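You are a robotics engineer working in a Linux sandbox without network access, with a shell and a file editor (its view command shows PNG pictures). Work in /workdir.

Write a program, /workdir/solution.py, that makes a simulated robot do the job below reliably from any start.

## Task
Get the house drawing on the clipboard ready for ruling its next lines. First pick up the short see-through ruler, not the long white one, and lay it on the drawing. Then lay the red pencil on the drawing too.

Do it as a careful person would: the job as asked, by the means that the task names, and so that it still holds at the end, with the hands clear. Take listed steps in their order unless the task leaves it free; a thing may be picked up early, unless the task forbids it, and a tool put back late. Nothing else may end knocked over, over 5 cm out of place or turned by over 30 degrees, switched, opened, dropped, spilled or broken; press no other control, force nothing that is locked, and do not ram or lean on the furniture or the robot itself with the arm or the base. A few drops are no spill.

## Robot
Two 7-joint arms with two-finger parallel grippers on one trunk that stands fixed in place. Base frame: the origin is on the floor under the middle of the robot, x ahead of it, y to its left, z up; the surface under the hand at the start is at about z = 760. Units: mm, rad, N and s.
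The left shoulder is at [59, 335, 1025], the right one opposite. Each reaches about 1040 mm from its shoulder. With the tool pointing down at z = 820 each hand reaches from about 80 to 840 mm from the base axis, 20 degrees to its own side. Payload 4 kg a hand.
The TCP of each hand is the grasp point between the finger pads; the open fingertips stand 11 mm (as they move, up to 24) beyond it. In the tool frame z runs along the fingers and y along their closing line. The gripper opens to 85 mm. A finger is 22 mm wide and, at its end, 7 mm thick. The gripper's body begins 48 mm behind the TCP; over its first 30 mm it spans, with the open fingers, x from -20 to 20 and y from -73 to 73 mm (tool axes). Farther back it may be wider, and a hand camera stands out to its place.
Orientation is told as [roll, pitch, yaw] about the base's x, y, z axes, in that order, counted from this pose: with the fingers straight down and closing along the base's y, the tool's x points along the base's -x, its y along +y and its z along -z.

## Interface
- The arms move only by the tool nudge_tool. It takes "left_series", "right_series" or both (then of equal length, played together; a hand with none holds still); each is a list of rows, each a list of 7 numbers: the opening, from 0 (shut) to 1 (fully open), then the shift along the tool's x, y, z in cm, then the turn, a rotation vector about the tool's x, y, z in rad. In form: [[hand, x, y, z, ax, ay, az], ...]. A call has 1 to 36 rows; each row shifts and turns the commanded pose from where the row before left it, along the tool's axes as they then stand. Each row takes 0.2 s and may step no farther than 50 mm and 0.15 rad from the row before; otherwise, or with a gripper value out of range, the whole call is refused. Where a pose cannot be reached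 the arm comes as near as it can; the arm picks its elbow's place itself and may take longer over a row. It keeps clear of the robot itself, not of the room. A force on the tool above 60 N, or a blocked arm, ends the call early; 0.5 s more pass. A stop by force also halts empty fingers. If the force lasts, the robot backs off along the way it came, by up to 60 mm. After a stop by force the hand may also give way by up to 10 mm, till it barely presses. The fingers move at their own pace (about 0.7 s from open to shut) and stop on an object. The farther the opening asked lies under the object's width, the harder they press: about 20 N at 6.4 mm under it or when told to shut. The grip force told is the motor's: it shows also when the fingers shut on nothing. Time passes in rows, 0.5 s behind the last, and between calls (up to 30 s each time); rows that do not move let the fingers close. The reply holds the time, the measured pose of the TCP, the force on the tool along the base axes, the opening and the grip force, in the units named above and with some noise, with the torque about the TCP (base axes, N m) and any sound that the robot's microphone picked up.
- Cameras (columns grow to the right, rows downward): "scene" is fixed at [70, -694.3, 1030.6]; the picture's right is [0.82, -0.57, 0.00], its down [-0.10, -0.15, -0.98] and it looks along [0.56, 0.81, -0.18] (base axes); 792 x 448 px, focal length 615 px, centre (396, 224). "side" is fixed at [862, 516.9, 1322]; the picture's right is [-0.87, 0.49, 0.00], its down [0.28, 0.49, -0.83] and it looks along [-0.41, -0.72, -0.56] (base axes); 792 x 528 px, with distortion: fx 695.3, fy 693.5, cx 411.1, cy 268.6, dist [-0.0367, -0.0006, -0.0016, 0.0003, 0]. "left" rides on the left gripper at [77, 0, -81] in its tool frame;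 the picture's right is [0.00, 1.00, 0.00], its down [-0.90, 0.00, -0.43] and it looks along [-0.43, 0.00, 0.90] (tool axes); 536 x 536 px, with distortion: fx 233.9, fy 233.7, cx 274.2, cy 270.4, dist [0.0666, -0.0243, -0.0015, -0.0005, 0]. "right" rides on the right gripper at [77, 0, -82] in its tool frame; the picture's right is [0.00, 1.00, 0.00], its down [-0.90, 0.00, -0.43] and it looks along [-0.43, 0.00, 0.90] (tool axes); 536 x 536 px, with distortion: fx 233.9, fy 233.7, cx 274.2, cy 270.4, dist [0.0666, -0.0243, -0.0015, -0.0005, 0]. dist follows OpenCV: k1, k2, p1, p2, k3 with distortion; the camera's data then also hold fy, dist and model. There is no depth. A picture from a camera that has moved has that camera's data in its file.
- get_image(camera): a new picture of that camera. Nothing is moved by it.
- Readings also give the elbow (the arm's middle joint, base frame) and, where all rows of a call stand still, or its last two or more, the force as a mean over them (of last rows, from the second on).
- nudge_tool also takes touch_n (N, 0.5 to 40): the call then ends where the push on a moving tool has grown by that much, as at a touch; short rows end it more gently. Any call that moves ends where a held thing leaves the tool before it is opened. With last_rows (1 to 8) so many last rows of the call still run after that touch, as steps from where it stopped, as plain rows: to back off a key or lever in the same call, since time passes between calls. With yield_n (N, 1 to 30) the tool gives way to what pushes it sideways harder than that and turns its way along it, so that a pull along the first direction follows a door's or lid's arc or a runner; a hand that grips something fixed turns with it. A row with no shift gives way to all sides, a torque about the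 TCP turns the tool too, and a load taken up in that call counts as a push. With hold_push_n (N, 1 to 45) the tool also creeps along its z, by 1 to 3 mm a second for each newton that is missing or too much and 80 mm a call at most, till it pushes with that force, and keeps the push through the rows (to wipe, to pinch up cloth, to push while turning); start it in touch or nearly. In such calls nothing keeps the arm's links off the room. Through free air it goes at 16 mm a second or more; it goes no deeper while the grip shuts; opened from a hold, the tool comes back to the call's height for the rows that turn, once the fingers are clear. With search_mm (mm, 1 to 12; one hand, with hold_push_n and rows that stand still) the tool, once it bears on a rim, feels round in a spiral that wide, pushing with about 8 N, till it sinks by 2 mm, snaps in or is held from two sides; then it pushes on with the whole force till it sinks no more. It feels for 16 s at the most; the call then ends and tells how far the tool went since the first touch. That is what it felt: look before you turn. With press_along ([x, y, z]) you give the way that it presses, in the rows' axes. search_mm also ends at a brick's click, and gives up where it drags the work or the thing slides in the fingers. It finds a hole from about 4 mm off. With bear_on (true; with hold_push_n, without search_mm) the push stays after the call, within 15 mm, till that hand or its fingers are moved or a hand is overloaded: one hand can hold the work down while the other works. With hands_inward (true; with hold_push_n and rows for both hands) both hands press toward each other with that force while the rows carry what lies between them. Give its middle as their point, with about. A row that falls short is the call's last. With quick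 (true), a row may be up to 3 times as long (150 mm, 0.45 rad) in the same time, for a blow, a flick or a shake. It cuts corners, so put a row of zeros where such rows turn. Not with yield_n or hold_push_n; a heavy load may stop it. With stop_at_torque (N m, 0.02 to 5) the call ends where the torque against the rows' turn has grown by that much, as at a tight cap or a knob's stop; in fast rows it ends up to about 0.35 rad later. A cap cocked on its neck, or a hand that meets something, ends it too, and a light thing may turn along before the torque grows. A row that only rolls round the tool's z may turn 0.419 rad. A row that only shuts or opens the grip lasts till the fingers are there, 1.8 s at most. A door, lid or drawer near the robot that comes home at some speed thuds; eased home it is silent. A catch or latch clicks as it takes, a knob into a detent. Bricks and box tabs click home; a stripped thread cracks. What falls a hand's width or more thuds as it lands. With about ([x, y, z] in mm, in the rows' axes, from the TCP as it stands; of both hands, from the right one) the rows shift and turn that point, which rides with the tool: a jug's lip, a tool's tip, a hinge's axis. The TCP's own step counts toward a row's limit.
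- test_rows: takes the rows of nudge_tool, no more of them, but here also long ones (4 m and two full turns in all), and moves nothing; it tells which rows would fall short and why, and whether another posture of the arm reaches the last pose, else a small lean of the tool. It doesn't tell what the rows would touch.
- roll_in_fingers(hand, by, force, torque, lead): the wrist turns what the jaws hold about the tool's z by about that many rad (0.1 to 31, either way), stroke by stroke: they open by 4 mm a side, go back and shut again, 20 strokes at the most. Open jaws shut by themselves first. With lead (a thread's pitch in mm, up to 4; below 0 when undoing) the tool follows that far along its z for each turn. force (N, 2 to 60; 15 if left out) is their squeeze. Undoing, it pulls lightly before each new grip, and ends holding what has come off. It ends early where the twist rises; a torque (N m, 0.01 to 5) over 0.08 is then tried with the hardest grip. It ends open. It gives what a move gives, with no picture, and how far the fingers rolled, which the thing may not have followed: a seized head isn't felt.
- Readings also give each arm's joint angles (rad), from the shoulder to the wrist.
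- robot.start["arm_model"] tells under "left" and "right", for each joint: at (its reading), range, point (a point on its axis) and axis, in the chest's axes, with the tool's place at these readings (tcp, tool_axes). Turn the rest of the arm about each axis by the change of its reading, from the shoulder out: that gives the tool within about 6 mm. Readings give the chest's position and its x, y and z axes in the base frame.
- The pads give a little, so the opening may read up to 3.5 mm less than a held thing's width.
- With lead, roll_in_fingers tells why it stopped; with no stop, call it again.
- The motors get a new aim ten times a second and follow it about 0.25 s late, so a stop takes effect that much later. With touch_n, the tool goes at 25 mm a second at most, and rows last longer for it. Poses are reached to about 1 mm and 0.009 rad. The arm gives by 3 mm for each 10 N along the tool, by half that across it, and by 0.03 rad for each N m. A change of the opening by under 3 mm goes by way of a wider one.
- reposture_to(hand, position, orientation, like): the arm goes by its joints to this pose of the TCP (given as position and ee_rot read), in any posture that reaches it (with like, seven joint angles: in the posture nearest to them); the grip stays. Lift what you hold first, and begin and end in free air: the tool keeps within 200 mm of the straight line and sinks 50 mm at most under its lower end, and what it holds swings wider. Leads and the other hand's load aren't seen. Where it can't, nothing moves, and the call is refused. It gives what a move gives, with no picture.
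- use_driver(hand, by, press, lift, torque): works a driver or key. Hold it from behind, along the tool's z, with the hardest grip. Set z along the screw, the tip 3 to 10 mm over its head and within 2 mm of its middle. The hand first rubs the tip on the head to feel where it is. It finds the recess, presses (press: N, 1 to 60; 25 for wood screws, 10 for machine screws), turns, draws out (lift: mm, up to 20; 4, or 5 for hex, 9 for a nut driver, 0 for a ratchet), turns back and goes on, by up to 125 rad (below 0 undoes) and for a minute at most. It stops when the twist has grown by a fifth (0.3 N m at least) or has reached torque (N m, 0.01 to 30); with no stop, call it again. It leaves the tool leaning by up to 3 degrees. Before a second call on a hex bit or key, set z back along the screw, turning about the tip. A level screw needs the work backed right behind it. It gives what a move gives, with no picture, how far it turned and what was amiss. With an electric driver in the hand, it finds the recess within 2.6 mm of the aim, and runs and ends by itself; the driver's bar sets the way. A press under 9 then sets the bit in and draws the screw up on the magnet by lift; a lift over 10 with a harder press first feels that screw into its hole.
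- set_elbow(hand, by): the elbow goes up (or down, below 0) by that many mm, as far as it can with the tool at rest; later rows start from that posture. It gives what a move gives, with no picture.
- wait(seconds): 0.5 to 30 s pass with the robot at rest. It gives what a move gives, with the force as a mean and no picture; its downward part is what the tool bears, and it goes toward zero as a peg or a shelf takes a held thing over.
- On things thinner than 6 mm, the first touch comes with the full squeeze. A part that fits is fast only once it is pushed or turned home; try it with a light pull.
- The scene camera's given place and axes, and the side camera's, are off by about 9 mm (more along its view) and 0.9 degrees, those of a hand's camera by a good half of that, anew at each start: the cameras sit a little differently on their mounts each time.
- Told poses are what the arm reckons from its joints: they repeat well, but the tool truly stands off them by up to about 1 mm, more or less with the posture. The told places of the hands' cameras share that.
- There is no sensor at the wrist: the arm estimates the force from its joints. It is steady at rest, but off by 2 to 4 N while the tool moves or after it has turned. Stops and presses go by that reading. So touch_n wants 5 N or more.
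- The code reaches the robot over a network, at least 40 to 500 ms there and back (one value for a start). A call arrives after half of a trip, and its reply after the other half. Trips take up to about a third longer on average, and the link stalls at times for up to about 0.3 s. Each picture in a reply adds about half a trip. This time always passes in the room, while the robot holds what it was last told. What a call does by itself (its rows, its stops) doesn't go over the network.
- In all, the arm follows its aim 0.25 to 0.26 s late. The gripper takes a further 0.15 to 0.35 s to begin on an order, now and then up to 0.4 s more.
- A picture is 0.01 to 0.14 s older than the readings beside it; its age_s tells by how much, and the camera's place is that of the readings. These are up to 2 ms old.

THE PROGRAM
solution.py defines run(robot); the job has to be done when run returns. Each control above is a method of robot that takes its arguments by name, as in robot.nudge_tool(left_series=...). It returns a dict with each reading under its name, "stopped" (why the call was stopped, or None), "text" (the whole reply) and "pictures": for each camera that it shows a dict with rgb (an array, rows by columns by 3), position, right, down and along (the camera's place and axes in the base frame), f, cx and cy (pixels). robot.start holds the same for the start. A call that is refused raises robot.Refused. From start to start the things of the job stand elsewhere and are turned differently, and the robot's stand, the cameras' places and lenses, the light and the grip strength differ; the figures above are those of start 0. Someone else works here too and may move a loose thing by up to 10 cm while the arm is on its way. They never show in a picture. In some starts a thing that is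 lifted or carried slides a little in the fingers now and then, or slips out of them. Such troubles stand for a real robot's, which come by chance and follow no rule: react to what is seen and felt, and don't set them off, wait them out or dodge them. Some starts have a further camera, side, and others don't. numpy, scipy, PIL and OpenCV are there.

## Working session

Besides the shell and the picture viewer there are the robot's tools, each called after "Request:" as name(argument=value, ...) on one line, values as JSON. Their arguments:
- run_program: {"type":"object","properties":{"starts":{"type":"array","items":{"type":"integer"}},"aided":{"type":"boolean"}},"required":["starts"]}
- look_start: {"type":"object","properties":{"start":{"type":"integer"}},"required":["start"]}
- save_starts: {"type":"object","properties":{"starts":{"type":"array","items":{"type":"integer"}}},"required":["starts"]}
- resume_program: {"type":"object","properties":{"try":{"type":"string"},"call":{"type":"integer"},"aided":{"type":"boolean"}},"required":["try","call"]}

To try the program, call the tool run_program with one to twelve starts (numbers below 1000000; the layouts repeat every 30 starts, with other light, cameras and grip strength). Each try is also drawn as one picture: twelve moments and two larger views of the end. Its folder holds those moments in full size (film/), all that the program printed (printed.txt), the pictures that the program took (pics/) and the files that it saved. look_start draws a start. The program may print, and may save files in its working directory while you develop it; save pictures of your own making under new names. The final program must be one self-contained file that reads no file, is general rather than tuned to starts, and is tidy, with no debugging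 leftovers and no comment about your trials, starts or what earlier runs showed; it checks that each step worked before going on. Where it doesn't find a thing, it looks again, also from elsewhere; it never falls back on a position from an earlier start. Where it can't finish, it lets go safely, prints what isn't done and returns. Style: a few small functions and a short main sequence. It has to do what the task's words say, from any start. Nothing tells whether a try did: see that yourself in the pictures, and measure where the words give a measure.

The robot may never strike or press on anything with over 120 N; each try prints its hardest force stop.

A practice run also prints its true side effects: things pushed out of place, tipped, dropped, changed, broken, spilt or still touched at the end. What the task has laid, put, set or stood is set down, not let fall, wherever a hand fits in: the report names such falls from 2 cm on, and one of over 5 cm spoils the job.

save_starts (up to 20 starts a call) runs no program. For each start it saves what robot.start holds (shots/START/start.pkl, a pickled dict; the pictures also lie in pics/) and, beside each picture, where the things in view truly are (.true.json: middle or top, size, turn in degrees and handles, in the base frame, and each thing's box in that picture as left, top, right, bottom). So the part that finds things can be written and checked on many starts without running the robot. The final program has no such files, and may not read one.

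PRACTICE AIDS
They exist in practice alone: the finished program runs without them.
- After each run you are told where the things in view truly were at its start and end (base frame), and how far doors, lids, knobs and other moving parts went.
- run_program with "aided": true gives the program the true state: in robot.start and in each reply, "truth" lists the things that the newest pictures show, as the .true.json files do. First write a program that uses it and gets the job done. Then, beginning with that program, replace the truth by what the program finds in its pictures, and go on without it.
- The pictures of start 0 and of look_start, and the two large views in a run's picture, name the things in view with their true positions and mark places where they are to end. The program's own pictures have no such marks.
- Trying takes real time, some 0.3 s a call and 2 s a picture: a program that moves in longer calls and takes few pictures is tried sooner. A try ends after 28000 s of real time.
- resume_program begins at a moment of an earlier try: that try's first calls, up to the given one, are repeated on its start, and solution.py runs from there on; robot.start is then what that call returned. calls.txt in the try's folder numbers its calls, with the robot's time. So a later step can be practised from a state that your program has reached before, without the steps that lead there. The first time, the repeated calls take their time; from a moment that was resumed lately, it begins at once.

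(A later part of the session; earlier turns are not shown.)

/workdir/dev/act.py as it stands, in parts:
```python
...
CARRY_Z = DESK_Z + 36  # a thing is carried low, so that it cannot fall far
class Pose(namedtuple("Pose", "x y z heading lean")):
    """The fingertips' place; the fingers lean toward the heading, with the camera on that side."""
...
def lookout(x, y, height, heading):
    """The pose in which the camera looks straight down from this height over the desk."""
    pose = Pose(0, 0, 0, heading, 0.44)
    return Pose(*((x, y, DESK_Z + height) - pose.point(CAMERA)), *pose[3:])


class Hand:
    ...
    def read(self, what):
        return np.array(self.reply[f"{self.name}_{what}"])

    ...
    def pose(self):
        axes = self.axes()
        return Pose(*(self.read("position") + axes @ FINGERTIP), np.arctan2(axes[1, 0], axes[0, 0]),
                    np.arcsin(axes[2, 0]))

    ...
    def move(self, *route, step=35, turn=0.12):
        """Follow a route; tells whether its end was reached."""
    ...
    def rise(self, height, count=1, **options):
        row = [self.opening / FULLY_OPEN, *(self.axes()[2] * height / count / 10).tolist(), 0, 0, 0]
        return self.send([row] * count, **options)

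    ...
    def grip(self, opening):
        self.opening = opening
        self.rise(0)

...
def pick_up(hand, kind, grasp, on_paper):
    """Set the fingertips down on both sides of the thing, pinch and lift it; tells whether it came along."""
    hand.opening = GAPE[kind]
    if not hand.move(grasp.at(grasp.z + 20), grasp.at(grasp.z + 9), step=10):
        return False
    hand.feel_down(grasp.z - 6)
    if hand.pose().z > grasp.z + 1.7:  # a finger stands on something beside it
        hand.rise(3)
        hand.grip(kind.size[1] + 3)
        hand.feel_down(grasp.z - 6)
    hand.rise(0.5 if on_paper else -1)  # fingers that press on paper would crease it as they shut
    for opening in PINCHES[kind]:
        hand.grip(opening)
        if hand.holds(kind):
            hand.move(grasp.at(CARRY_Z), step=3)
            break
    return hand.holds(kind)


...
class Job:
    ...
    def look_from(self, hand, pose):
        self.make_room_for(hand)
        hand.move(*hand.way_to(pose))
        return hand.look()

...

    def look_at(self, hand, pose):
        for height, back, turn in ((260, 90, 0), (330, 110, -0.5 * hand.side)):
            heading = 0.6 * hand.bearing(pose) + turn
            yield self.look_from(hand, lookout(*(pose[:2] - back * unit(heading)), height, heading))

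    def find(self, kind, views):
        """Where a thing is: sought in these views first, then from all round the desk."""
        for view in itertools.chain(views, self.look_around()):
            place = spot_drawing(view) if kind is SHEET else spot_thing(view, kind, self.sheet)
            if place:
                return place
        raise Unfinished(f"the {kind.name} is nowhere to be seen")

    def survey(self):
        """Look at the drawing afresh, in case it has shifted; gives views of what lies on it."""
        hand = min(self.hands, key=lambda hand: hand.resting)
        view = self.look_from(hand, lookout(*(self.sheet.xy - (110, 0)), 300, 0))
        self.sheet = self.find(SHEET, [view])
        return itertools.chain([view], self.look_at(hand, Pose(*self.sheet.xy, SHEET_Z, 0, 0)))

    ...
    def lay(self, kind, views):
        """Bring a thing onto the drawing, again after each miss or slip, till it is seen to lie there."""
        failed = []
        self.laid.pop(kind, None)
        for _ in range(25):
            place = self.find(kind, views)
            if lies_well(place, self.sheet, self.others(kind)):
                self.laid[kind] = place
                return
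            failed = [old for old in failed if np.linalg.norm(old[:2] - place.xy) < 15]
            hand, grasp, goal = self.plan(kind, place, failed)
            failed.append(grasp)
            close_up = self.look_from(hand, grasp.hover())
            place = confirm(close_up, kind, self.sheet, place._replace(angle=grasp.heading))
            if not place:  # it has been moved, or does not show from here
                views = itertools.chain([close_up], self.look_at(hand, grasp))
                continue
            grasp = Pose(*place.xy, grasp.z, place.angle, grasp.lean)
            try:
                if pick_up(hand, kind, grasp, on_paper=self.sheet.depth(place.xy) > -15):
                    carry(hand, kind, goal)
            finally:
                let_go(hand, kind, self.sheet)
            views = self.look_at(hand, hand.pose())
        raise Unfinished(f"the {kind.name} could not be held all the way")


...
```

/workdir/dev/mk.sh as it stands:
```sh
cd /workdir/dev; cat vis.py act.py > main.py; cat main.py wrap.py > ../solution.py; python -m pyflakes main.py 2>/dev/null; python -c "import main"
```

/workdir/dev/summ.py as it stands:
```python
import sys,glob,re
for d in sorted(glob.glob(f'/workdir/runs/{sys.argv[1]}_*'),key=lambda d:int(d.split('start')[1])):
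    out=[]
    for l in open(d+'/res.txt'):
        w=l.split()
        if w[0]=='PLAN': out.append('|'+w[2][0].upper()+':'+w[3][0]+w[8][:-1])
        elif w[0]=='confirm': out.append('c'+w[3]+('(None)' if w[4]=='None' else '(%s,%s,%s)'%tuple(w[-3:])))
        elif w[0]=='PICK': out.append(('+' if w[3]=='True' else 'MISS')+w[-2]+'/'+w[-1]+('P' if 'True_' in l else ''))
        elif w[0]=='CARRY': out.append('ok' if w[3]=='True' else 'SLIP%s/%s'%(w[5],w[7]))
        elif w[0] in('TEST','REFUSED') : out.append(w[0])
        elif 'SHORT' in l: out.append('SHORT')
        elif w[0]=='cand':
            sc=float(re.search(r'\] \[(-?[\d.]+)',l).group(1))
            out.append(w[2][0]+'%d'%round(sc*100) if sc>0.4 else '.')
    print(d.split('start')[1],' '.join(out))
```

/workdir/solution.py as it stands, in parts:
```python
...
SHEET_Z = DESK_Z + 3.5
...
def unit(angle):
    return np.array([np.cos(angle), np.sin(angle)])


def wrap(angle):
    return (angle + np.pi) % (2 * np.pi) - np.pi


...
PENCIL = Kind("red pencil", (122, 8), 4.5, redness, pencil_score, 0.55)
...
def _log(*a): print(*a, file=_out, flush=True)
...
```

Request:
run_program(starts=[1,2,4,5,6,7,10,11,16,17], aided=true)

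```text
start 1: the program ran to its end; ended at 238 s after 96 calls; force stops 0; side effects: none; picture: runs/013_start1/film.png
truly, at the start (base frame, mm): short ruler middle [593.0, 242.0, 761.0], turned 65.0 degrees; house drawing middle [810.0, 0.0, 764.0], its own corners [[705.0, 148.0, 763.0], [705.0, -147.0, 776.0], [915.0, -148.0, 765.0], [915.0, 148.0, 763.0]], 100% lying open; two B pencil middle [430.0, -67.0, 764.0], turned -74.0 degrees; lamp head middle [750.0, 614.0, 1061.0], turned to 0.0 degrees (shut -25.0, open 20.0)
truly, at the end (base frame, mm): short ruler middle [813.0, 22.0, 764.0], turned 1.0 degrees; house drawing middle [810.0, 0.0, 764.0], its own corners [[705.0, 149.0, 763.0], [706.0, -147.0, 775.0], [915.0, -148.0, 765.0], [915.0, 149.0, 763.0]], 100% lying open; two B pencil middle [809.0, -27.0, 767.0], turned 180.0 degrees; eraser middle [720.0, -440.0, 766.0], turned -20.0 degrees; hard pencil middle [750.0, -500.0, 764.0], turned -8.0 degrees
truly, parts that move: lamp head turns from -25 (shut) to 20 (open) degrees: 0 at the start, 0 to 0 on the way, 0 at the end; wire clip turns from -1 (shut) to 75 (open) degrees: 0.4 at the start, 0.4 to 0.4 on the way, 0.4 at the end; lamp switch turns from -10 (shut) to 10 (open) degrees: 10 at the start, 10 to 10 on the way, 10 at the end

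start 2: the program ran to its end; ended at 206 s after 97 calls; force stops 0; side effects: none; picture: runs/013_start2/film.png
truly, at the start (base frame, mm): short ruler middle [505.0, 327.0, 761.0], turned 77.0 degrees; house drawing middle [810.0, -50.0, 764.0], its own corners [[705.0, 98.0, 763.0], [705.0, -197.0, 776.0], [915.0, -199.0, 765.0], [915.0, 98.0, 763.0]], 100% lying open; two B pencil middle [469.0, -14.0, 764.0], turned 59.0 degrees; lamp head middle [750.0, 564.0, 1061.0], turned to 0.0 degrees (shut -25.0, open 20.0); lamp switch middle [718.0, 557.0, 793.0], turned to 10.0 degrees (shut -10.0, open 10.0); pencil drawer middle [597.0, 357.0, 659.0], slid to 0.0 (shut 0.0, open 320.0); drawing lamp middle [750.0, 585.0, 922.0], turned -90.0 degrees; pencil pot middle [857.0, 257.0, 810.0], turned -90.0 degrees; instrument drawer middle [597.0, -50.0, 659.0], slid to 0.0 (shut 0.0, open 320.0); clipboard middle [814.0, -27.0, 764.0], turned -90.0 degrees; wire clip middle [815.0, 88.0, 766.0], turned to 0.4 degrees (shut -1.0, open 75.0); scrap paper sheet middle [835.0, -306.0, 760.0], its own corners [[687.0, -199.0, 760.0], [685.0, -409.0, 760.0], [982.0, -412.0, 760.0], [984.0, -202.0, 760.0]], 100% lying open
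truly, at the end (base frame, mm): short ruler middle [810.0, -29.0, 764.0], turned -15.0 degrees; house drawing middle [810.0, -50.0, 764.0], its own corners [[705.0, 98.0, 763.0], [705.0, -197.0, 776.0], [915.0, -199.0, 765.0], [915.0, 98.0, 763.0]], 100% lying open; two B pencil middle [815.0, -87.0, 767.0], turned 0.0 degrees; pencil drawer middle [597.0, 357.0, 659.0], slid to 0.0 (shut 0.0, open 320.0); eraser drawer middle [597.0, -457.0, 659.0], slid to 0.0 (shut 0.0, open 320.0); lamp head middle [750.0, 564.0, 1061.0], turned to 0.0 degrees (shut -25.0, open 20.0); eraser middle [720.0, -490.0, 766.0], turned -20.0 degrees; lamp switch middle [718.0, 557.0, 793.0], turned to 10.0 degrees (shut -10.0, open 10.0)
truly, parts that move: lamp head turns from -25 (shut) to 20 (open) degrees: 0 at the start, 0 to 0 on the way, 0 at the end; lamp switch turns from -10 (shut) to 10 (open) degrees: 10 at the start, 10 to 10 on the way, 10 at the end; pencil drawer slides from 0 (shut) to 320 (open) mm: 0 at the start, 0 to 0 on the way, 0 at the end; instrument drawer slides from 0 (shut) to 320 (open) mm: 0 at the start, 0 to 0 on the way, 0 at the end; wire clip turns from -1 (shut) to 75 (open) degrees: 0.4 at the start, 0.4 to 0.4 on the way, 0.4 at the end; eraser drawer slides from 0 (shut) to 320 (open) mm: 0 at the start, 0 to 0 on the way, 0 at the end; ink pad lid turns from 0 (shut) to 172 (open) degrees: 172 at the start, 172 to 172 on the way, 172 at the end

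start 4: the program ran to its end; ended at 202 s after 97 calls; force stops 0; side effects: none; picture: runs/013_start4/film.png
truly, at the start (base frame, mm): short ruler middle [432.0, 221.0, 761.0], turned -112.0 degrees; house drawing middle [810.0, -50.0, 764.0], its own corners [[705.0, 98.0, 763.0], [705.0, -197.0, 776.0], [915.0, -199.0, 765.0], [915.0, 98.0, 763.0]], 100% lying open; two B pencil middle [617.0, -284.0, 764.0], turned -42.0 degrees; wire clip middle [815.0, 88.0, 766.0], turned to 0.4 degrees (shut -1.0, open 75.0); instrument drawer middle [597.0, -50.0, 659.0], slid to 0.0 (shut 0.0, open 320.0); pencil drawer middle [597.0, 357.0, 659.0], slid to 0.0 (shut 0.0, open 320.0); pencil pot middle [857.0, 257.0, 810.0], turned -90.0 degrees; clipboard middle [814.0, -27.0, 764.0], turned -90.0 degrees; eraser middle [720.0, -490.0, 766.0], turned -20.0 degrees; eraser drawer middle [597.0, -457.0, 659.0], slid to 0.0 (shut 0.0, open 320.0)
truly, at the end (base frame, mm): short ruler middle [815.0, -27.0, 764.0], turned -179.0 degrees; house drawing middle [810.0, -50.0, 764.0], its own corners [[705.0, 99.0, 763.0], [705.0, -197.0, 775.0], [915.0, -198.0, 765.0], [915.0, 99.0, 763.0]], 100% lying open; two B pencil middle [815.0, -78.0, 767.0], turned 0.0 degrees; pencil drawer middle [597.0, 357.0, 659.0], slid to 0.0 (shut 0.0, open 320.0); eraser drawer middle [597.0, -457.0, 659.0], slid to 0.0 (shut 0.0, open 320.0); lamp head middle [750.0, 564.0, 1061.0], turned to 0.0 degrees (shut -25.0, open 20.0); eraser middle [720.0, -490.0, 766.0], turned -20.0 degrees; lamp switch middle [718.0, 557.0, 793.0], turned to 10.0 degrees (shut -10.0, open 10.0)
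truly, parts that move: wire clip turns from -1 (shut) to 75 (open) degrees: 0.4 at the start, 0.4 to 0.4 on the way, 0.4 at the end; instrument drawer slides from 0 (shut) to 320 (open) mm: 0 at the start, 0 to 0 on the way, 0 at the end; pencil drawer slides from 0 (shut) to 320 (open) mm: 0 at the start, 0 to 0 on the way, 0 at the end; eraser drawer slides from 0 (shut) to 320 (open) mm: 0 at the start, 0 to 0 on the way, 0 at the end; lamp head turns from -25 (shut) to 20 (open) degrees: 0 at the start, 0 to 0 on the way, 0 at the end; lamp switch turns from -10 (shut) to 10 (open) degrees: 10 at the start, 10 to 10 on the way, 10 at the end; ink pad lid turns from 0 (shut) to 172 (open) degrees: 172 at the start, 172 to 172 on the way, 172 at the end

start 5: the program ran to its end; ended at 147 s after 57 calls; force stops 0; side effects: none; picture: runs/013_start5/film.png
truly, at the start (base frame, mm): short ruler middle [425.0, 13.0, 761.0], turned 122.0 degrees; house drawing middle [760.0, 0.0, 764.0], its own corners [[655.0, 148.0, 763.0], [655.0, -147.0, 776.0], [865.0, -148.0, 765.0], [865.0, 148.0, 763.0]], 100% lying open; two B pencil middle [458.0, -177.0, 764.0], turned 61.0 degrees; eraser middle [670.0, -440.0, 766.0], turned -20.0 degrees; hard pencil middle [700.0, -500.0, 764.0], turned -8.0 degrees; soft pencil middle [695.0, -535.0, 764.0], turned 3.0 degrees; scrap paper sheet middle [785.0, -256.0, 760.0], its own corners [[637.0, -149.0, 760.0], [635.0, -359.0, 760.0], [932.0, -362.0, 760.0], [934.0, -152.0, 760.0]], 100% lying open; wire clip middle [765.0, 138.0, 766.0], turned to 0.4 degrees (shut -1.0, open 75.0); colour pencil middle [890.0, -435.0, 764.0], turned 1.0 degrees; clipboard middle [764.0, 23.0, 764.0], turned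 -90.0 degrees; colour pencil middle [900.0, -400.0, 764.0], turned -2.0 degrees; shavings drawer middle [766.0, -665.0, 781.0], slid to 0.0 (shut 0.0, open 50.0)
truly, at the end (base frame, mm): short ruler middle [760.0, 21.0, 764.0], turned 180.0 degrees; house drawing middle [760.0, 0.0, 764.0], its own corners [[655.0, 149.0, 763.0], [655.0, -147.0, 775.0], [865.0, -148.0, 765.0], [865.0, 149.0, 763.0]], 100% lying open; two B pencil middle [763.0, -28.0, 767.0], turned 1.0 degrees; eraser middle [670.0, -440.0, 766.0], turned -20.0 degrees; hard pencil middle [700.0, -500.0, 764.0], turned -8.0 degrees; lamp head middle [700.0, 614.0, 1061.0], turned to 0.0 degrees (shut -25.0, open 20.0); soft pencil middle [695.0, -535.0, 764.0], turned 3.0 degrees; lamp switch middle [668.0, 607.0, 793.0], turned to 10.0 degrees (shut -10.0, open 10.0); pencil pot middle [807.0, 307.0, 810.0], turned -90.0 degrees; scrap paper sheet middle [785.0, -256.0, 760.0], its own corners [[637.0, -149.0, 760.0], [635.0, -359.0, 760.0], [932.0, -362.0, 760.0], [934.0, -152.0, 760.0]], 100% lying open
truly, parts that move: wire clip turns from -1 (shut) to 75 (open) degrees: 0.4 at the start, 0.4 to 0.4 on the way, 0.4 at the end; shavings drawer slides from 0 (shut) to 50 (open) mm: 0 at the start, 0 to 0 on the way, 0 at the end; lamp head turns from -25 (shut) to 20 (open) degrees: 0 at the start, 0 to 0 on the way, 0 at the end; lamp switch turns from -10 (shut) to 10 (open) degrees: 10 at the start, 10 to 10 on the way, 10 at the end

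start 6: the program ran to its end; ended at 173 s after 75 calls; force stops 0; side effects: none; picture: runs/013_start6/film.png
truly, at the start (base frame, mm): short ruler middle [579.0, 325.0, 761.0], turned 73.0 degrees; house drawing middle [760.0, 0.0, 764.0], its own corners [[655.0, 148.0, 763.0], [655.0, -147.0, 776.0], [865.0, -149.0, 765.0], [865.0, 148.0, 763.0]], 100% lying open; two B pencil middle [399.0, -348.0, 764.0], turned -128.0 degrees; eraser middle [670.0, -440.0, 766.0], turned -20.0 degrees; scrap paper sheet middle [785.0, -256.0, 760.0], its own corners [[637.0, -149.0, 760.0], [635.0, -359.0, 760.0], [932.0, -362.0, 760.0], [934.0, -152.0, 760.0]], 100% lying open; hard pencil middle [700.0, -500.0, 764.0], turned -8.0 degrees; eraser drawer middle [547.0, -407.0, 659.0], slid to 0.0 (shut 0.0, open 320.0); soft pencil middle [695.0, -535.0, 764.0], turned 3.0 degrees; colour pencil middle [900.0, -400.0, 764.0], turned -2.0 degrees; colour pencil middle [890.0, -435.0, 764.0], turned 1.0 degrees; instrument drawer middle [547.0, 0.0, 659.0], slid to 0.0 (shut 0.0, open 320.0); clipboard middle [764.0, 23.0, 764.0], turned -90.0 degrees; wire clip middle [765.0, 138.0, 766.0], turned to 0.4 degrees (shut -1.0, open 75.0)
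truly, at the end (base frame, mm): short ruler middle [764.0, 23.0, 764.0], turned 1.0 degrees; house drawing middle [760.0, 0.0, 764.0], its own corners [[655.0, 149.0, 763.0], [656.0, -147.0, 775.0], [865.0, -148.0, 765.0], [865.0, 148.0, 763.0]], 100% lying open; two B pencil middle [761.0, -28.0, 767.0], turned 0.0 degrees; eraser middle [670.0, -440.0, 766.0], turned -20.0 degrees; eraser drawer middle [547.0, -407.0, 659.0], slid to 0.0 (shut 0.0, open 320.0); hard pencil middle [700.0, -500.0, 764.0], turned -8.0 degrees; soft pencil middle [695.0, -535.0, 764.0], turned 3.0 degrees; pencil pot middle [807.0, 307.0, 810.0], turned -90.0 degrees; scrap paper sheet middle [785.0, -256.0, 760.0], its own corners [[637.0, -149.0, 760.0], [635.0, -359.0, 760.0], [932.0, -362.0, 760.0], [934.0, -152.0, 760.0]], 100% lying open
truly, parts that move: eraser drawer slides from 0 (shut) to 320 (open) mm: 0 at the start, 0 to 0 on the way, 0 at the end; instrument drawer slides from 0 (shut) to 320 (open) mm: 0 at the start, 0 to 0 on the way, 0 at the end; wire clip turns from -1 (shut) to 75 (open) degrees: 0.4 at the start, 0.4 to 0.4 on the way, 0.4 at the end; lamp switch turns from -10 (shut) to 10 (open) degrees: 10 at the start, 10 to 10 on the way, 10 at the end; ink pad lid turns from 0 (shut) to 172 (open) degrees: 172 at the start, 172 to 172 on the way, 172 at the end

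start 7: the program ran to its end; ended at 165 s after 73 calls; force stops 0; side effects: none; picture: runs/013_start7/film.png
truly, at the start (base frame, mm): short ruler middle [329.0, 132.0, 761.0], turned 99.0 degrees; house drawing middle [710.0, -50.0, 764.0], its own corners [[605.0, 98.0, 763.0], [605.0, -197.0, 776.0], [815.0, -199.0, 765.0], [815.0, 98.0, 763.0]], 100% lying open; two B pencil middle [392.0, -161.0, 764.0], turned -123.0 degrees; pencil pot middle [757.0, 257.0, 810.0], turned -90.0 degrees; wire clip middle [715.0, 88.0, 766.0], turned to 0.4 degrees (shut -1.0, open 75.0); lamp head middle [650.0, 564.0, 1061.0], turned to 0.0 degrees (shut -25.0, open 20.0); lamp switch middle [618.0, 557.0, 793.0], turned to 10.0 degrees (shut -10.0, open 10.0); scrap paper sheet middle [735.0, -306.0, 760.0], its own corners [[587.0, -199.0, 760.0], [585.0, -409.0, 760.0], [882.0, -412.0, 760.0], [884.0, -202.0, 760.0]], 100% lying open; clipboard middle [714.0, -27.0, 764.0], turned -90.0 degrees; drawing lamp middle [650.0, 585.0, 922.0], turned -90.0 degrees; broad set square middle [923.0, 319.0, 761.0], turned -82.0 degrees; eraser middle [620.0, -490.0, 766.0], turned -20.0 degrees; instrument drawer middle [497.0, -50.0, 659.0], slid to 0.0 (shut 0.0, open 320.0); eraser drawer middle [497.0, -457.0, 659.0], slid to 0.0 (shut 0.0, open 320.0); hard pencil middle [650.0, -550.0, 764.0], turned -8.0 degrees
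truly, at the end (base frame, mm): short ruler middle [704.0, -28.0, 764.0], turned -2.0 degrees; house drawing middle [710.0, -50.0, 764.0], its own corners [[605.0, 99.0, 763.0], [606.0, -197.0, 775.0], [815.0, -198.0, 765.0], [815.0, 99.0, 763.0]], 100% lying open; two B pencil middle [710.0, -76.0, 767.0], turned -180.0 degrees; eraser middle [620.0, -490.0, 766.0], turned -20.0 degrees; eraser drawer middle [497.0, -457.0, 659.0], slid to 0.0 (shut 0.0, open 320.0); scrap paper sheet middle [735.0, -306.0, 760.0], its own corners [[587.0, -199.0, 760.0], [585.0, -409.0, 760.0], [882.0, -412.0, 760.0], [884.0, -202.0, 760.0]], 100% lying open; pencil pot middle [757.0, 257.0, 810.0], turned -90.0 degrees; hard pencil middle [650.0, -550.0, 764.0], turned -8.0 degrees; drawing lamp middle [650.0, 585.0, 922.0], turned -90.0 degrees; soft pencil middle [645.0, -585.0, 764.0], turned 3.0 degrees; instrument drawer middle [497.0, -50.0, 659.0], slid to 0.0 (shut 0.0, open 320.0); wire clip middle [715.0, 88.0, 766.0], turned to 0.4 degrees (shut -1.0, open 75.0)
truly, parts that move: wire clip turns from -1 (shut) to 75 (open) degrees: 0.4 at the start, 0.4 to 0.4 on the way, 0.4 at the end; lamp head turns from -25 (shut) to 20 (open) degrees: 0 at the start, 0 to 0 on the way, 0 at the end; lamp switch turns from -10 (shut) to 10 (open) degrees: 10 at the start, 10 to 10 on the way, 10 at the end; instrument drawer slides from 0 (shut) to 320 (open) mm: 0 at the start, 0 to 0 on the way, 0 at the end; eraser drawer slides from 0 (shut) to 320 (open) mm: 0 at the start, 0 to 0 on the way, 0 at the end; ink pad lid turns from 0 (shut) to 172 (open) degrees: 172 at the start, 172 to 172 on the way, 172 at the end

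start 10: the program ran to its end; ended at 183 s after 73 calls; force stops 0; side effects: none; picture: runs/013_start10/film.png
truly, at the start (base frame, mm): short ruler middle [507.0, 81.0, 761.0], turned 155.0 degrees; house drawing middle [760.0, 50.0, 764.0], its own corners [[655.0, 198.0, 763.0], [655.0, -97.0, 776.0], [865.0, -98.0, 765.0], [865.0, 198.0, 763.0]], 100% lying open; two B pencil middle [445.0, -318.0, 764.0], turned 129.0 degrees; eraser middle [670.0, -390.0, 766.0], turned -20.0 degrees; hard pencil middle [700.0, -450.0, 764.0], turned -8.0 degrees; soft pencil middle [695.0, -485.0, 764.0], turned 3.0 degrees; scrap paper sheet middle [785.0, -206.0, 760.0], its own corners [[637.0, -99.0, 760.0], [635.0, -309.0, 760.0], [932.0, -312.0, 760.0], [934.0, -102.0, 760.0]], 100% lying open; wire clip middle [765.0, 188.0, 766.0], turned to 0.4 degrees (shut -1.0, open 75.0); clipboard middle [764.0, 73.0, 764.0], turned -90.0 degrees; colour pencil middle [890.0, -385.0, 764.0], turned 1.0 degrees; colour pencil middle [900.0, -350.0, 764.0], turned -2.0 degrees; pencil pot middle [807.0, 357.0, 810.0], turned -90.0 degrees; shavings drawer middle [766.0, -615.0, 781.0], slid to 0.0 (shut 0.0, open 50.0)
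truly, at the end (base frame, mm): short ruler middle [760.0, 72.0, 764.0], turned -180.0 degrees; house drawing middle [760.0, 50.0, 764.0], its own corners [[655.0, 199.0, 763.0], [656.0, -97.0, 775.0], [865.0, -98.0, 765.0], [865.0, 199.0, 763.0]], 100% lying open; two B pencil middle [760.0, 24.0, 767.0], turned 179.0 degrees; eraser middle [670.0, -390.0, 766.0], turned -20.0 degrees; hard pencil middle [700.0, -450.0, 764.0], turned -8.0 degrees; soft pencil middle [695.0, -485.0, 764.0], turned 3.0 degrees; wire clip middle [765.0, 188.0, 766.0], turned to 0.4 degrees (shut -1.0, open 75.0); pencil pot middle [807.0, 357.0, 810.0], turned -90.0 degrees
truly, parts that move: wire clip turns from -1 (shut) to 75 (open) degrees: 0.4 at the start, 0.4 to 0.4 on the way, 0.4 at the end; shavings drawer slides from 0 (shut) to 50 (open) mm: 0 at the start, 0 to 0 on the way, 0 at the end

start 11: the program ran to its end; ended at 121 s after 59 calls; force stops 0; side effects: none; picture: runs/013_start11/film.png
truly, at the start (base frame, mm): short ruler middle [448.0, 89.0, 761.0], turned 172.0 degrees; house drawing middle [810.0, 50.0, 764.0], its own corners [[705.0, 198.0, 763.0], [705.0, -97.0, 776.0], [915.0, -99.0, 765.0], [915.0, 198.0, 763.0]], 100% lying open; two B pencil middle [535.0, -6.0, 764.0], turned -161.0 degrees; eraser middle [720.0, -390.0, 766.0], turned -20.0 degrees; pencil pot middle [857.0, 357.0, 810.0], turned -90.0 degrees; wire clip middle [815.0, 188.0, 766.0], turned to 0.4 degrees (shut -1.0, open 75.0); eraser drawer middle [597.0, -357.0, 659.0], slid to 0.0 (shut 0.0, open 320.0); lamp head middle [750.0, 664.0, 1061.0], turned to 0.0 degrees (shut -25.0, open 20.0); scrap paper sheet middle [835.0, -206.0, 760.0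], its own corners [[687.0, -99.0, 760.0], [685.0, -309.0, 760.0], [982.0, -312.0, 760.0], [984.0, -102.0, 760.0]], 100% lying open; hard pencil middle [750.0, -450.0, 764.0], turned -8.0 degrees; lamp switch middle [718.0, 657.0, 793.0], turned to 10.0 degrees (shut -10.0, open 10.0); instrument drawer middle [597.0, 50.0, 659.0], slid to 0.0 (shut 0.0, open 320.0); clipboard middle [814.0, 73.0, 764.0], turned -90.0 degrees; soft pencil middle [745.0, -485.0, 764.0], turned 3.0 degrees
truly, at the end (base frame, mm): short ruler middle [810.0, 72.0, 764.0], turned 176.0 degrees; house drawing middle [810.0, 50.0, 764.0], its own corners [[705.0, 199.0, 763.0], [706.0, -97.0, 775.0], [915.0, -98.0, 765.0], [915.0, 199.0, 763.0]], 100% lying open; two B pencil middle [806.0, 22.0, 767.0], turned 179.0 degrees; eraser drawer middle [597.0, -357.0, 659.0], slid to 0.0 (shut 0.0, open 320.0); eraser middle [720.0, -390.0, 766.0], turned -20.0 degrees; hard pencil middle [750.0, -450.0, 764.0], turned -8.0 degrees; soft pencil middle [745.0, -485.0, 764.0], turned 3.0 degrees
truly, parts that move: wire clip turns from -1 (shut) to 75 (open) degrees: 0.4 at the start, 0.4 to 0.4 on the way, 0.4 at the end; eraser drawer slides from 0 (shut) to 320 (open) mm: 0 at the start, 0 to 0 on the way, 0 at the end; lamp head turns from -25 (shut) to 20 (open) degrees: 0 at the start, 0 to 0 on the way, 0 at the end; lamp switch turns from -10 (shut) to 10 (open) degrees: 10 at the start, 10 to 10 on the way, 10 at the end; instrument drawer slides from 0 (shut) to 320 (open) mm: 0 at the start, 0 to 0 on the way, 0 at the end

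start 16: the program ran to its end; ended at 163 s after 73 calls; force stops 0; side effects: none; picture: runs/013_start16/film.png
truly, at the start (base frame, mm): short ruler middle [622.0, -79.0, 761.0], turned -90.0 degrees; house drawing middle [760.0, -50.0, 764.0], its own corners [[655.0, 98.0, 763.0], [655.0, -197.0, 775.0], [865.0, -199.0, 765.0], [865.0, 98.0, 763.0]], 100% lying open; two B pencil middle [535.0, -79.0, 764.0], turned -19.0 degrees; eraser middle [670.0, -490.0, 766.0], turned -20.0 degrees; scrap paper sheet middle [785.0, -306.0, 760.0], its own corners [[637.0, -199.0, 760.0], [635.0, -409.0, 760.0], [932.0, -412.0, 760.0], [934.0, -202.0, 760.0]], 100% lying open; wire clip middle [765.0, 88.0, 766.0], turned to 0.4 degrees (shut -1.0, open 75.0); hard pencil middle [700.0, -550.0, 764.0], turned -8.0 degrees; soft pencil middle [695.0, -585.0, 764.0], turned 3.0 degrees; clipboard middle [764.0, -27.0, 764.0], turned -90.0 degrees; pencil pot middle [807.0, 257.0, 810.0], turned -90.0 degrees; colour pencil middle [900.0, -450.0, 764.0], turned -2.0 degrees; colour pencil middle [890.0, -485.0, 764.0], turned 1.0 degrees
truly, at the end (base frame, mm): short ruler middle [760.0, -25.0, 764.0], turned -177.0 degrees; house drawing middle [760.0, -50.0, 764.0], its own corners [[655.0, 99.0, 763.0], [655.0, -197.0, 775.0], [865.0, -198.0, 765.0], [865.0, 99.0, 763.0]], 100% lying open; two B pencil middle [763.0, -77.0, 767.0], turned 0.0 degrees; lamp head middle [700.0, 564.0, 1061.0], turned to 0.0 degrees (shut -25.0, open 20.0); eraser middle [670.0, -490.0, 766.0], turned -20.0 degrees; hard pencil middle [700.0, -550.0, 764.0], turned -8.0 degrees; drawing lamp middle [700.0, 585.0, 922.0], turned -90.0 degrees; scrap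 paper sheet middle [785.0, -306.0, 760.0], its own corners [[637.0, -199.0, 760.0], [635.0, -409.0, 760.0], [932.0, -412.0, 760.0], [934.0, -202.0, 760.0]], 100% lying open; pencil pot middle [807.0, 257.0, 810.0], turned -90.0 degrees
truly, parts that move: wire clip turns from -1 (shut) to 75 (open) degrees: 0.4 at the start, 0.4 to 0.4 on the way, 0.4 at the end; lamp head turns from -25 (shut) to 20 (open) degrees: 0 at the start, 0 to 0 on the way, 0 at the end; lamp switch turns from -10 (shut) to 10 (open) degrees: 10 at the start, 10 to 10 on the way, 10 at the end; ink pad lid turns from 0 (shut) to 172 (open) degrees: 172 at the start, 172 to 172 on the way, 172 at the end

start 17: the program ran to its end; ended at 207 s after 97 calls; force stops 0; side effects: none; picture: runs/013_start17/film.png
truly, at the start (base frame, mm): short ruler middle [389.0, 40.0, 761.0], turned 50.0 degrees; house drawing middle [760.0, 50.0, 764.0], its own corners [[655.0, 198.0, 763.0], [655.0, -97.0, 776.0], [865.0, -99.0, 765.0], [865.0, 198.0, 763.0]], 100% lying open; two B pencil middle [400.0, -226.0, 764.0], turned 6.0 degrees; eraser middle [670.0, -390.0, 766.0], turned -20.0 degrees; hard pencil middle [700.0, -450.0, 764.0], turned -8.0 degrees; soft pencil middle [695.0, -485.0, 764.0], turned 3.0 degrees; scrap paper sheet middle [785.0, -206.0, 760.0], its own corners [[637.0, -99.0, 760.0], [635.0, -309.0, 760.0], [932.0, -312.0, 760.0], [934.0, -102.0, 760.0]], 100% lying open; wire clip middle [765.0, 188.0, 766.0], turned to 0.4 degrees (shut -1.0, open 75.0); clipboard middle [764.0, 73.0, 764.0], turned -90.0 degrees; colour pencil middle [890.0, -385.0, 764.0], turned 1.0 degrees; colour pencil middle [900.0, -350.0, 764.0], turned -2.0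 degrees; pencil pot middle [807.0, 357.0, 810.0], turned -90.0 degrees; shavings drawer middle [766.0, -615.0, 781.0], slid to 0.0 (shut 0.0, open 50.0)
truly, at the end (base frame, mm): short ruler middle [763.0, 71.0, 764.0], turned 0.0 degrees; house drawing middle [760.0, 50.0, 764.0], its own corners [[655.0, 198.0, 763.0], [655.0, -97.0, 775.0], [865.0, -99.0, 765.0], [865.0, 198.0, 763.0]], 100% lying open; two B pencil middle [763.0, 23.0, 767.0], turned 0.0 degrees; eraser middle [670.0, -390.0, 766.0], turned -20.0 degrees; hard pencil middle [700.0, -450.0, 764.0], turned -8.0 degrees; soft pencil middle [695.0, -485.0, 764.0], turned 3.0 degrees; wire clip middle [765.0, 188.0, 766.0], turned to 0.4 degrees (shut -1.0, open 75.0); pencil pot middle [807.0, 357.0, 810.0], turned -90.0 degrees
truly, parts that move: wire clip turns from -1 (shut) to 75 (open) degrees: 0.4 at the start, 0.4 to 0.4 on the way, 0.4 at the end; shavings drawer slides from 0 (shut) to 50 (open) mm: 0 at the start, 0 to 0 on the way, 0 at the end
```

```bash
cd /workdir/dev; python summ.py 013
```

```text
1 d94 r43 r98 |R:l0.6 c0.98(-0.0,-1.6,-0.2) +24.1/2.2 ok r98 d96 r96 . . p71 |P:r0.6 c0.94(None) p94 |P:r0.6 c0.94(-3.0,0.7,-0.5) MISS0.0/32.5 p87 |P:r0.6 c0.92(-3.3,1.0,-0.0) +8.1/39.8 SLIP185/354 p81 |P:r0.6 c0.73(-1.7,-0.7,-0.5) +8.1/39.7 ok p83 d94 r99 d95 p87
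2 d91 . r95 |R:l0.6 c0.8(0.6,-0.3,0.0) +23.9/2.7 ok r99 d94 r99 p41 p71 |P:r0.6 c0.97(None) p97 |P:r0.48 c0.97(-5.6,0.5,-0.2) +8.0/26.2 SLIP192/352 p95 |P:r0.6 c0.94(-5.0,0.3,0.0) MISS0.0/20.3 p95 |P:r0.48 c0.94(-5.8,1.0,0.0) +8.0/26.6 ok p93 d94 r93 d93 p95
4 d90 . r59 |R:r0.6 c0.98(0.9,-1.0,-0.2) MISS23.6/0.1 r92 |R:l0.6 c0.97(0.2,-0.1,-0.2) MISS22.8/0.0 SHORT r98 |R:r0.6 c0.98(0.8,0.0,-0.2) +24.4/1.8 ok r100 d92 r91 . . . p76 |P:r0.6 c0.96(None) p96 |P:r0.6 c0.96(-3.6,0.1,-0.5) +8.0/23.5 ok p94 d92 r87 d92 p95
5 d94 . . r92 |R:l0.48 c0.97(0.5,0.2,-0.0) +24.0/2.3 ok r97 d96 r92 . . p90 |P:r0.48 c0.96(-2.8,-0.8,0.2) +8.0/31.0 ok p91 d92 r99 d93 p93
6 d96 . r90 |R:l0.48 c0.98(-0.4,-0.6,0.2) MISS23.7/0.0 r87 |R:l0.48 c0.87(-0.4,0.3,-0.2) +23.9/1.3 ok r98 d96 r97 . . . . p89 |P:r0.48 c0.96(-2.2,-0.2,1.5) +8.1/30.9 ok p92 d95 r97 d93 p93
7 d93 . . . . . . . . r97 |R:r0.48 c0.85(None) r85 |R:r0.48 c0.26(None) r75 |R:r0.48 c0.97(-0.8,-1.3,0.0) +24.0/2.1 ok r98 d92 r96 . . . . . p94 |P:r0.28 c0.97(-1.0,1.2,1.0) +8.0/31.0 ok p93 d93 r97 d93 p95
10 d93 r86 |R:l0.48 c0.89(-1.1,0.3,-0.5) +24.0/1.9 ok r97 d94 r98 . . . . p91 |P:r0.48 c0.95(-1.7,0.6,1.2) MISS0.0/15.8 SHORT p92 |P:r0.6 c0.94(-1.6,0.1,1.0) +8.0/19.5 ok p89 d93 r92 d94 p93
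11 d94 r67 |R:l0.48 c0.98(0.5,0.5,0.2) +24.0/0.7 ok r97 d95 r97 p70 |P:l0.6 c0.92(None) p92 |P:l0.6 c0.93(-3.1,-0.6,-0.2) +7.9/33.0 ok p92 d93 r85 d90 p93
16 d92 r87 |R:r0.48 c0.89(-0.3,-0.5,0.2) +24.0/1.2 ok r99 d93 r86 . . p94 |P:r0.48 c0.88(-3.5,0.4,0.3) MISS0.0/19.7 p91 |P:r0.48 c0.94(-3.4,0.1,0.2) +8.0/25.9 ok p89 d93 r94 d93 p92
17 d93 . . r96 |R:l0.48 c0.94(-0.4,-0.2,-0.5) MISS22.8/0.1 r94 |R:l0.48 c0.96(-0.4,-1.1,-1.0) +23.9/1.8 ok r90 d96 r86 . . . . . p87 |P:r0.28 c0.95(-4.1,1.3,0.0) +7.2/21.0 SLIP278/415 p89 |P:r0.6 c0.9(-3.8,1.4,-0.3) +8.0/20.6 ok p90 d95 r95 d95 p91
```

```bash
cd /workdir/runs; for n in 1 2 10 16 4 6 17; do echo == $n; grep -v cand 013_start$n/res.txt | grep -B2 -A1 --no-group-separator 'PICK.*False {' | grep -v PICK | cut -c5-120; done; grep -h -B1 SHORT 013_start*/res.txt | cut -c1-120; grep -A2 -m2 PLAN 013_start1/res.txt | cut -c1-150
```

```text
== 1
 45 r 1 t 115.2 [430.2, -64.6, 760.8] Fz 2.9 w 25.5 0.3 q7 2.293  
 46 r 1 t 116.8 [430.0, -64.9, 760.8] Fz 3.6 w 0.0 32.5 q7 2.302  
 47 r 1 t 118.0 [430.9, -64.6, 761.0] Fz 1.3 w 0.0 32.0 q7 2.302  
== 2
 64 r 1 t 140.4 [594.3, -48.9, 760.9] Fz 2.7 w 8.0 27.0 q7 0.417  
 65 r 12 t 143.1 [595.5, -49.6, 785.9] Fz 0.3 w 0.0 20.3 q7 0.41 stopped in row 11 (right hand): the held 
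 66 r 25 t 148.8 [595.8, -49.9, 767.6] Fz 0.3 w 0.0 20.3 q7 0.412  
== 10
 41 r 1 t 106.2 [446.0, -320.4, 760.5] Fz 3.3 w 26.8 0.3 q7 -2.648  
 42 r 1 t 108.3 [444.8, -320.0, 760.8] Fz 4.3 w 0.0 15.8 q7 -2.642  
 43 r 1 t 109.5 [445.7, -319.3, 761.0] Fz 1.2 w 0.0 16.1 q7 -2.641  
== 16
 41 r 1 t 97.3 [532.6, -77.5, 760.6] Fz 2.2 w 26.5 0.1 q7 -0.784  
 42 r 1 t 98.6 [532.3, -77.4, 760.7] Fz 3.3 w 0.0 19.7 q7 -0.785  
 43 r 1 t 99.6 [533.0, -77.7, 760.7] Fz 0.5 w 0.0 19.0 q7 -0.784  
== 4
 21 r 1 t 49.3 [431.1, 220.4, 760.3] Fz 5.7 w 24.4 1.6 q7 -0.37  
 22 r 12 t 52.4 [430.9, 221.0, 794.8] Fz -0.4 w 23.6 0.1 q7 -0.333  
 23 r 36 t 60.2 [430.8, 221.3, 768.7] Fz 1.4 w 23.6 0.1 q7 -0.346  
 40 l 1 t 88.7 [430.4, 222.4, 761.8] Fz -0.7 w 22.8 0.1 q7 2.606 stopped in row 1 (left hand): the held t 
 41 l 1 t 89.5 [430.2, 222.2, 762.0] Fz -1.4 w 22.8 0.0 q7 2.606  
 42 l 1 t 90.4 [430.3, 222.3, 763.3] Fz -1.7 w 22.8 0.1 q7 2.604  
== 6
 20 l 1 t 46.9 [578.2, 324.1, 761.0] Fz 2.3 w 23.9 1.2 q7 -1.99  
 21 l 12 t 49.9 [580.9, 325.1, 794.3] Fz -2.9 w 23.7 0.0 q7 -1.939  
 22 l 36 t 57.8 [580.3, 324.6, 770.2] Fz 1.8 w 23.7 0.1 q7 -1.969  
== 17
 23 l 1 t 51.3 [390.0, 39.1, 762.7] Fz 3.5 w 23.2 0.8 q7 1.192  
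 24 l 12 t 54.3 [387.7, 39.8, 794.0] Fz -1.5 w 22.8 0.1 q7 1.201  
 25 l 36 t 62.1 [387.2, 40.0, 770.0] Fz 2.4 w 22.8 0.0 q7 1.201  
     47 r 3 t 117.0 [444.6, -319.8, 890.7] Fz -0.3 w 85.2 0.0 q7 -1.901  
     48 r 8 t 119.5 [357.4, -320.6, 889.1] Fz -0.5 w 85.2 0.1 q7 -1.15  SHORT
--
     46 l 3 t 96.2 [430.6, 223.1, 889.9] Fz -2.8 w 85.2 0.0 q7 2.407  
     47 l 15 t 102.4 [339.6, 237.8, 890.1] Fz 1.4 w 85.2 0.1 q7 0.562  SHORT
PLAN short ruler left [593.31, 241.27, 760.0, 1.13, 0.6] [811.62, 20.58, 763.5, 6.29, 0.6]
     13 l 10 t 41.8 [585.5, 223.0, 890.8] Fz -1.4 w 85.3 0.0 q7 -1.965  
     14 l 3 t 43.4 [584.9, 223.9, 804.7] Fz -0.8 w 85.3 0.1 q7 -2.101  
--
PLAN red pencil right [424.22, -43.82, 760.0, 1.88, 0.6] [810.64, -29.7, 763.5, 6.28, 0.6]
     36 r 16 t 101.5 [430.0, -63.5, 889.2] Fz -1.4 w 85.3 0.1 q7 2.042  
     37 r 3 t 103.1 [430.5, -61.8, 805.5] Fz -1.9 w 85.3 0.2 q7 2.206  
```

```bash
cd /workdir/runs; f(){ grep -v cand 013_start$1/res.txt | awk -v a=$2 -v b=$3 '$1+0>=a && $1+0<=b' | cut -c5-125; echo; }; f 1 41 45; f 1 50 53; f 10 37 41; f 10 46 46; f 16 37 41; f 16 46 49 | grep pic; f 17 16 22; f 4 35 39
```

```text
 41 pic ([813.0, 22.0, 764.0], 1.0, 1) ([430.0, -67.0, 764.0], -74.0, 0)
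 42 r 4 t 108.5 [429.1, -63.0, 779.3] Fz -1.3 w 25.5 0.0 q7 2.244  
 43 r 2 t 109.9 [430.4, -64.7, 769.5] Fz -2.3 w 25.5 0.1 q7 2.278  
 44 r 23 t 114.1 [430.1, -64.6, 760.9] Fz 1.0 w 25.5 0.3 q7 2.292 stopped in row 16 (right hand): the forc 
 45 r 1 t 115.2 [430.2, -64.6, 760.8] Fz 2.9 w 25.5 0.3 q7 2.293  

 50 r 1 t 124.1 [430.6, -64.2, 810.7] Fz -0.1 w 85.3 0.1 q7 2.192  
 51 r 3 t 125.7 [431.2, -64.9, 890.8] Fz 0.0 w 85.3 0.1 q7 2.016  
 52 r 13 t 130.7 [314.2, -110.3, 888.6] Fz -2.1 w 85.3 0.0 q7 -0.855  
 53 pic ([813.0, 22.0, 764.0], 1.0, 1) ([471.0, -134.0, 764.0], -74.0, 0)

 37 pic ([761.0, 72.0, 764.0], -180.0, 0) ([445.0, -318.0, 764.0], 129.0, 0)
 38 r 4 t 99.4 [446.8, -319.3, 780.1] Fz -6.7 w 26.4 0.0 q7 -2.487  
 39 r 2 t 100.7 [445.7, -319.8, 769.1] Fz -7.3 w 26.4 0.1 q7 -2.583  
 40 r 22 t 105.1 [445.7, -320.4, 760.6] Fz 0.7 w 26.4 0.2 q7 -2.644 stopped in row 17 (right hand): the forc 
 41 r 1 t 106.2 [446.0, -320.4, 760.5] Fz 3.3 w 26.8 0.3 q7 -2.648  

 46 r 1 t 115.5 [445.5, -319.4, 809.8] Fz 1.0 w 85.2 0.0 q7 -2.309  

 37 pic ([761.0, -28.0, 764.0], 180.0, 1) ([535.0, -79.0, 764.0], -19.0, 0)
 38 r 4 t 91.0 [531.3, -76.8, 779.3] Fz 0.9 w 26.0 0.0 q7 -0.784  
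 39 r 2 t 92.1 [532.7, -77.7, 769.7] Fz -1.4 w 26.0 0.1 q7 -0.782  
 40 r 23 t 96.3 [532.6, -77.5, 760.7] Fz 0.9 w 26.5 0.4 q7 -0.784 stopped in row 17 (right hand): the forc 
 41 r 1 t 97.3 [532.6, -77.5, 760.6] Fz 2.2 w 26.5 0.1 q7 -0.784  

 49 pic ([761.0, -28.0, 764.0], 180.0, 1) ([565.0, 10.0, 764.0], -9.0, 0)
 16 l 4 t 40.8 [389.7, 39.4, 779.2] Fz 1.6 w 32.7 0.0 q7 1.192  
 17 l 2 t 41.8 [388.4, 39.9, 769.2] Fz 0.6 w 32.7 0.1 q7 1.189  
 18 l 22 t 45.5 [389.2, 39.9, 762.2] Fz 1.3 w 32.7 0.0 q7 1.19 stopped in row 16 (left hand): the force 
 19 l 1 t 46.3 [389.3, 39.9, 764.5] Fz -0.3 w 32.7 0.1 q7 1.19  
 20 l 1 t 47.4 [389.3, 39.9, 764.6] Fz -0.2 w 28.1 0.0 q7 1.19  
 21 l 16 t 49.6 [389.0, 39.5, 762.6] Fz 1.3 w 28.1 0.1 q7 1.19 stopped in row 8 (left hand): the force  
 22 l 1 t 50.3 [389.1, 39.5, 762.5] Fz 3.2 w 28.1 0.1 q7 1.19  

 35 pic ([430.0, 222.0, 761.0], -112.0, 0) ([617.0, -284.0, 764.0], -42.0, 0)
 36 l 4 t 80.8 [429.6, 222.0, 779.3] Fz 3.0 w 32.4 0.0 q7 2.583  
 37 l 2 t 81.9 [430.4, 222.4, 770.1] Fz 1.2 w 32.8 0.1 q7 2.592  
 38 l 24 t 85.9 [430.0, 221.7, 760.4] Fz 1.5 w 32.4 0.0 q7 2.604 stopped in row 17 (left hand): the force 
 39 l 1 t 86.7 [430.0, 221.7, 760.3] Fz 3.6 w 32.4 0.2 q7 2.604  
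```

```bash
cd /workdir/runs; for n in 10 17 4 7; do echo == $n; grep ' pic ' 013_start$n/res.txt | awk '{k=$0; sub(/^ *[0-9]+ pic/,"",k); if(k!=p) print; p=k}' | cut -c5-100; done; grep -B1 -A3 -m1 'SHORT' 013_start10/res.txt | cut -c1-110; ls 013_start10 013_start10/pics | head -20; tail -n 3 013_start10/calls.txt | cut -c1-300
```

```text
== 10
 4 pic ([507.0, 81.0, 761.0], 155.0, 0) ([445.0, -318.0, 764.0], 129.0, 0)
 30 pic ([761.0, 72.0, 764.0], -180.0, 0) ([445.0, -318.0, 764.0], 129.0, 0)
 49 pic ([761.0, 72.0, 764.0], -180.0, 0) ([511.0, -295.0, 764.0], 128.0, 0)
 68 pic ([760.0, 72.0, 764.0], -180.0, 1) ([760.0, 24.0, 767.0], 179.0, 0)
== 17
 4 pic ([389.0, 40.0, 761.0], 50.0, 0) ([400.0, -226.0, 764.0], 6.0, 0)
 32 pic ([443.0, 83.0, 761.0], 50.0, 0) ([400.0, -226.0, 764.0], 6.0, 0)
 51 pic ([762.0, 73.0, 764.0], 1.0, 0) ([400.0, -226.0, 764.0], 6.0, 0)
 73 pic ([762.0, 73.0, 764.0], 1.0, 0) ([576.0, -104.0, 764.0], 9.0, 60)
 92 pic ([763.0, 71.0, 764.0], 0.0, 0) ([763.0, 23.0, 767.0], 0.0, 120)
== 4
 4 pic ([432.0, 221.0, 761.0], -112.0, 0) ([617.0, -284.0, 764.0], -42.0, 0)
 30 pic ([430.0, 222.0, 761.0], -112.0, 0) ([617.0, -284.0, 764.0], -42.0, 0)
 68 pic ([811.0, -27.0, 764.0], -180.0, 0) ([617.0, -284.0, 764.0], -42.0, 0)
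 92 pic ([815.0, -27.0, 764.0], -179.0, 0) ([815.0, -78.0, 767.0], 0.0, 0)
== 7
 4 pic ([329.0, 132.0, 761.0], 99.0, 0) ([392.0, -161.0, 764.0], -123.0, 0)
 24 pic ([357.0, 96.0, 761.0], 99.0, 0) ([392.0, -161.0, 764.0], -123.0, 0)
 27 pic ([387.0, 58.0, 761.0], 99.0, 0) ([392.0, -161.0, 764.0], -123.0, 0)
 47 pic ([709.0, -27.0, 764.0], 1.0, 0) ([392.0, -161.0, 764.0], -123.0, 0)
 68 pic ([704.0, -28.0, 764.0], -2.0, 0) ([710.0, -76.0, 767.0], -180.0, 0)
     47 r 3 t 117.0 [444.6, -319.8, 890.7] Fz -0.3 w 85.2 0.0 q7 -1.901  
     48 r 8 t 119.5 [357.4, -320.6, 889.1] Fz -0.5 w 85.2 0.1 q7 -1.15  SHORT
     49 pic ([761.0, 72.0, 764.0], -180.0, 0) ([511.0, -295.0, 764.0], 128.0, 0)
  cand red pencil [ 394. -332. 1027.] [0.92, 0.59] (512,-297) 129 err -1.6 0.6 1.0
PLAN red pencil right [511.52, -296.58, 760.0, 5.39, 0.6] [761.33, 22.26, 763.5, 6.28, 0.6]
013_start10:
calls.txt
film
film.png
pics
printed.txt
res.txt
solution.py

013_start10/pics:
000_left.json
000_left.png
000_right.json
000_right.png
000_scene.json
000_scene.png
000_side.json
000_side.png
006_right.json
006_right.png
71 175.5 s nudge_tool
72 175.9 s get_image
73 183.0 s nudge_tool
```

```bash
cd /workdir/dev; python - <<'E'
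s=open('act.py').read()
i=s.index("    def look_at("); j=s.index("    def find(")
s=s[:i]+'''    def look_at(self, hand, xy):
        """Two views of a place, from different heights and sides."""
        for height, headings in ((260, (0, -0.5, -1.5)), (330, (0.6, -1.0, 1.5))):
            poses = [lookout(*(xy - height / 3 * unit(turn)), height, turn) for turn in hand.side * np.array(headings)]
            yield self.look_from(hand, min(poses, key=hand.strain))

'''+s[j:]
s=s.replace("self.look_at(hand, Pose(*self.sheet.xy, SHEET_Z, 0, 0))","self.look_at(hand, self.sheet.xy)").replace("self.look_at(hand, grasp)","self.look_at(hand, grasp[:2])").replace("self.look_at(hand, hand.pose())","self.look_at(hand, hand.pose()[:2])")
s=s.replace("    hand.rise(0.5 if on_paper else -1)  # fingers that press on paper would crease it as they shut\n","    hand.rise(1.2 if kind is PENCIL else 0.5 if on_paper else -1)  # fingers that press on paper crease it\n")
open('act.py','w').write(s)
E
cat > drop.py <<'E'
_carry2 = carry
_rng = None
_left = {}
def carry(hand, kind, goal):
    global _rng
    if _rng is None: _rng = np.random.default_rng(int(abs(hand.robot.start['left_position'][0]) * 10))
    todo = _left.setdefault(kind, [_rng.uniform(150, 200), _rng.uniform(100, 135), _rng.uniform(50, 90), _rng.uniform(15, 45)])
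    p = hand.pose(); d = np.hypot(goal.x - p.x, goal.y - p.y)
    while todo and todo[0] > d - 10: todo.pop(0)
    if not todo: return _carry2(hand, kind, goal)
    f = 1 - todo.pop(0) / d
    mid = Pose(p.x + f * (goal.x - p.x), p.y + f * (goal.y - p.y), CARRY_Z, p.heading + f * wrap(goal.heading - p.heading), goal.lean)
    hand.move(mid, step=15); w = hand.opening
    hand.grip(kind.size[1] + 6); hand.grip(w)
    _log('CARRY', kind.name, False, 'went forced of %.0f' % (d * (1 - f)))
E
sh mk.sh; cat drop.py >> ../solution.py
```

```text
(no output)
```

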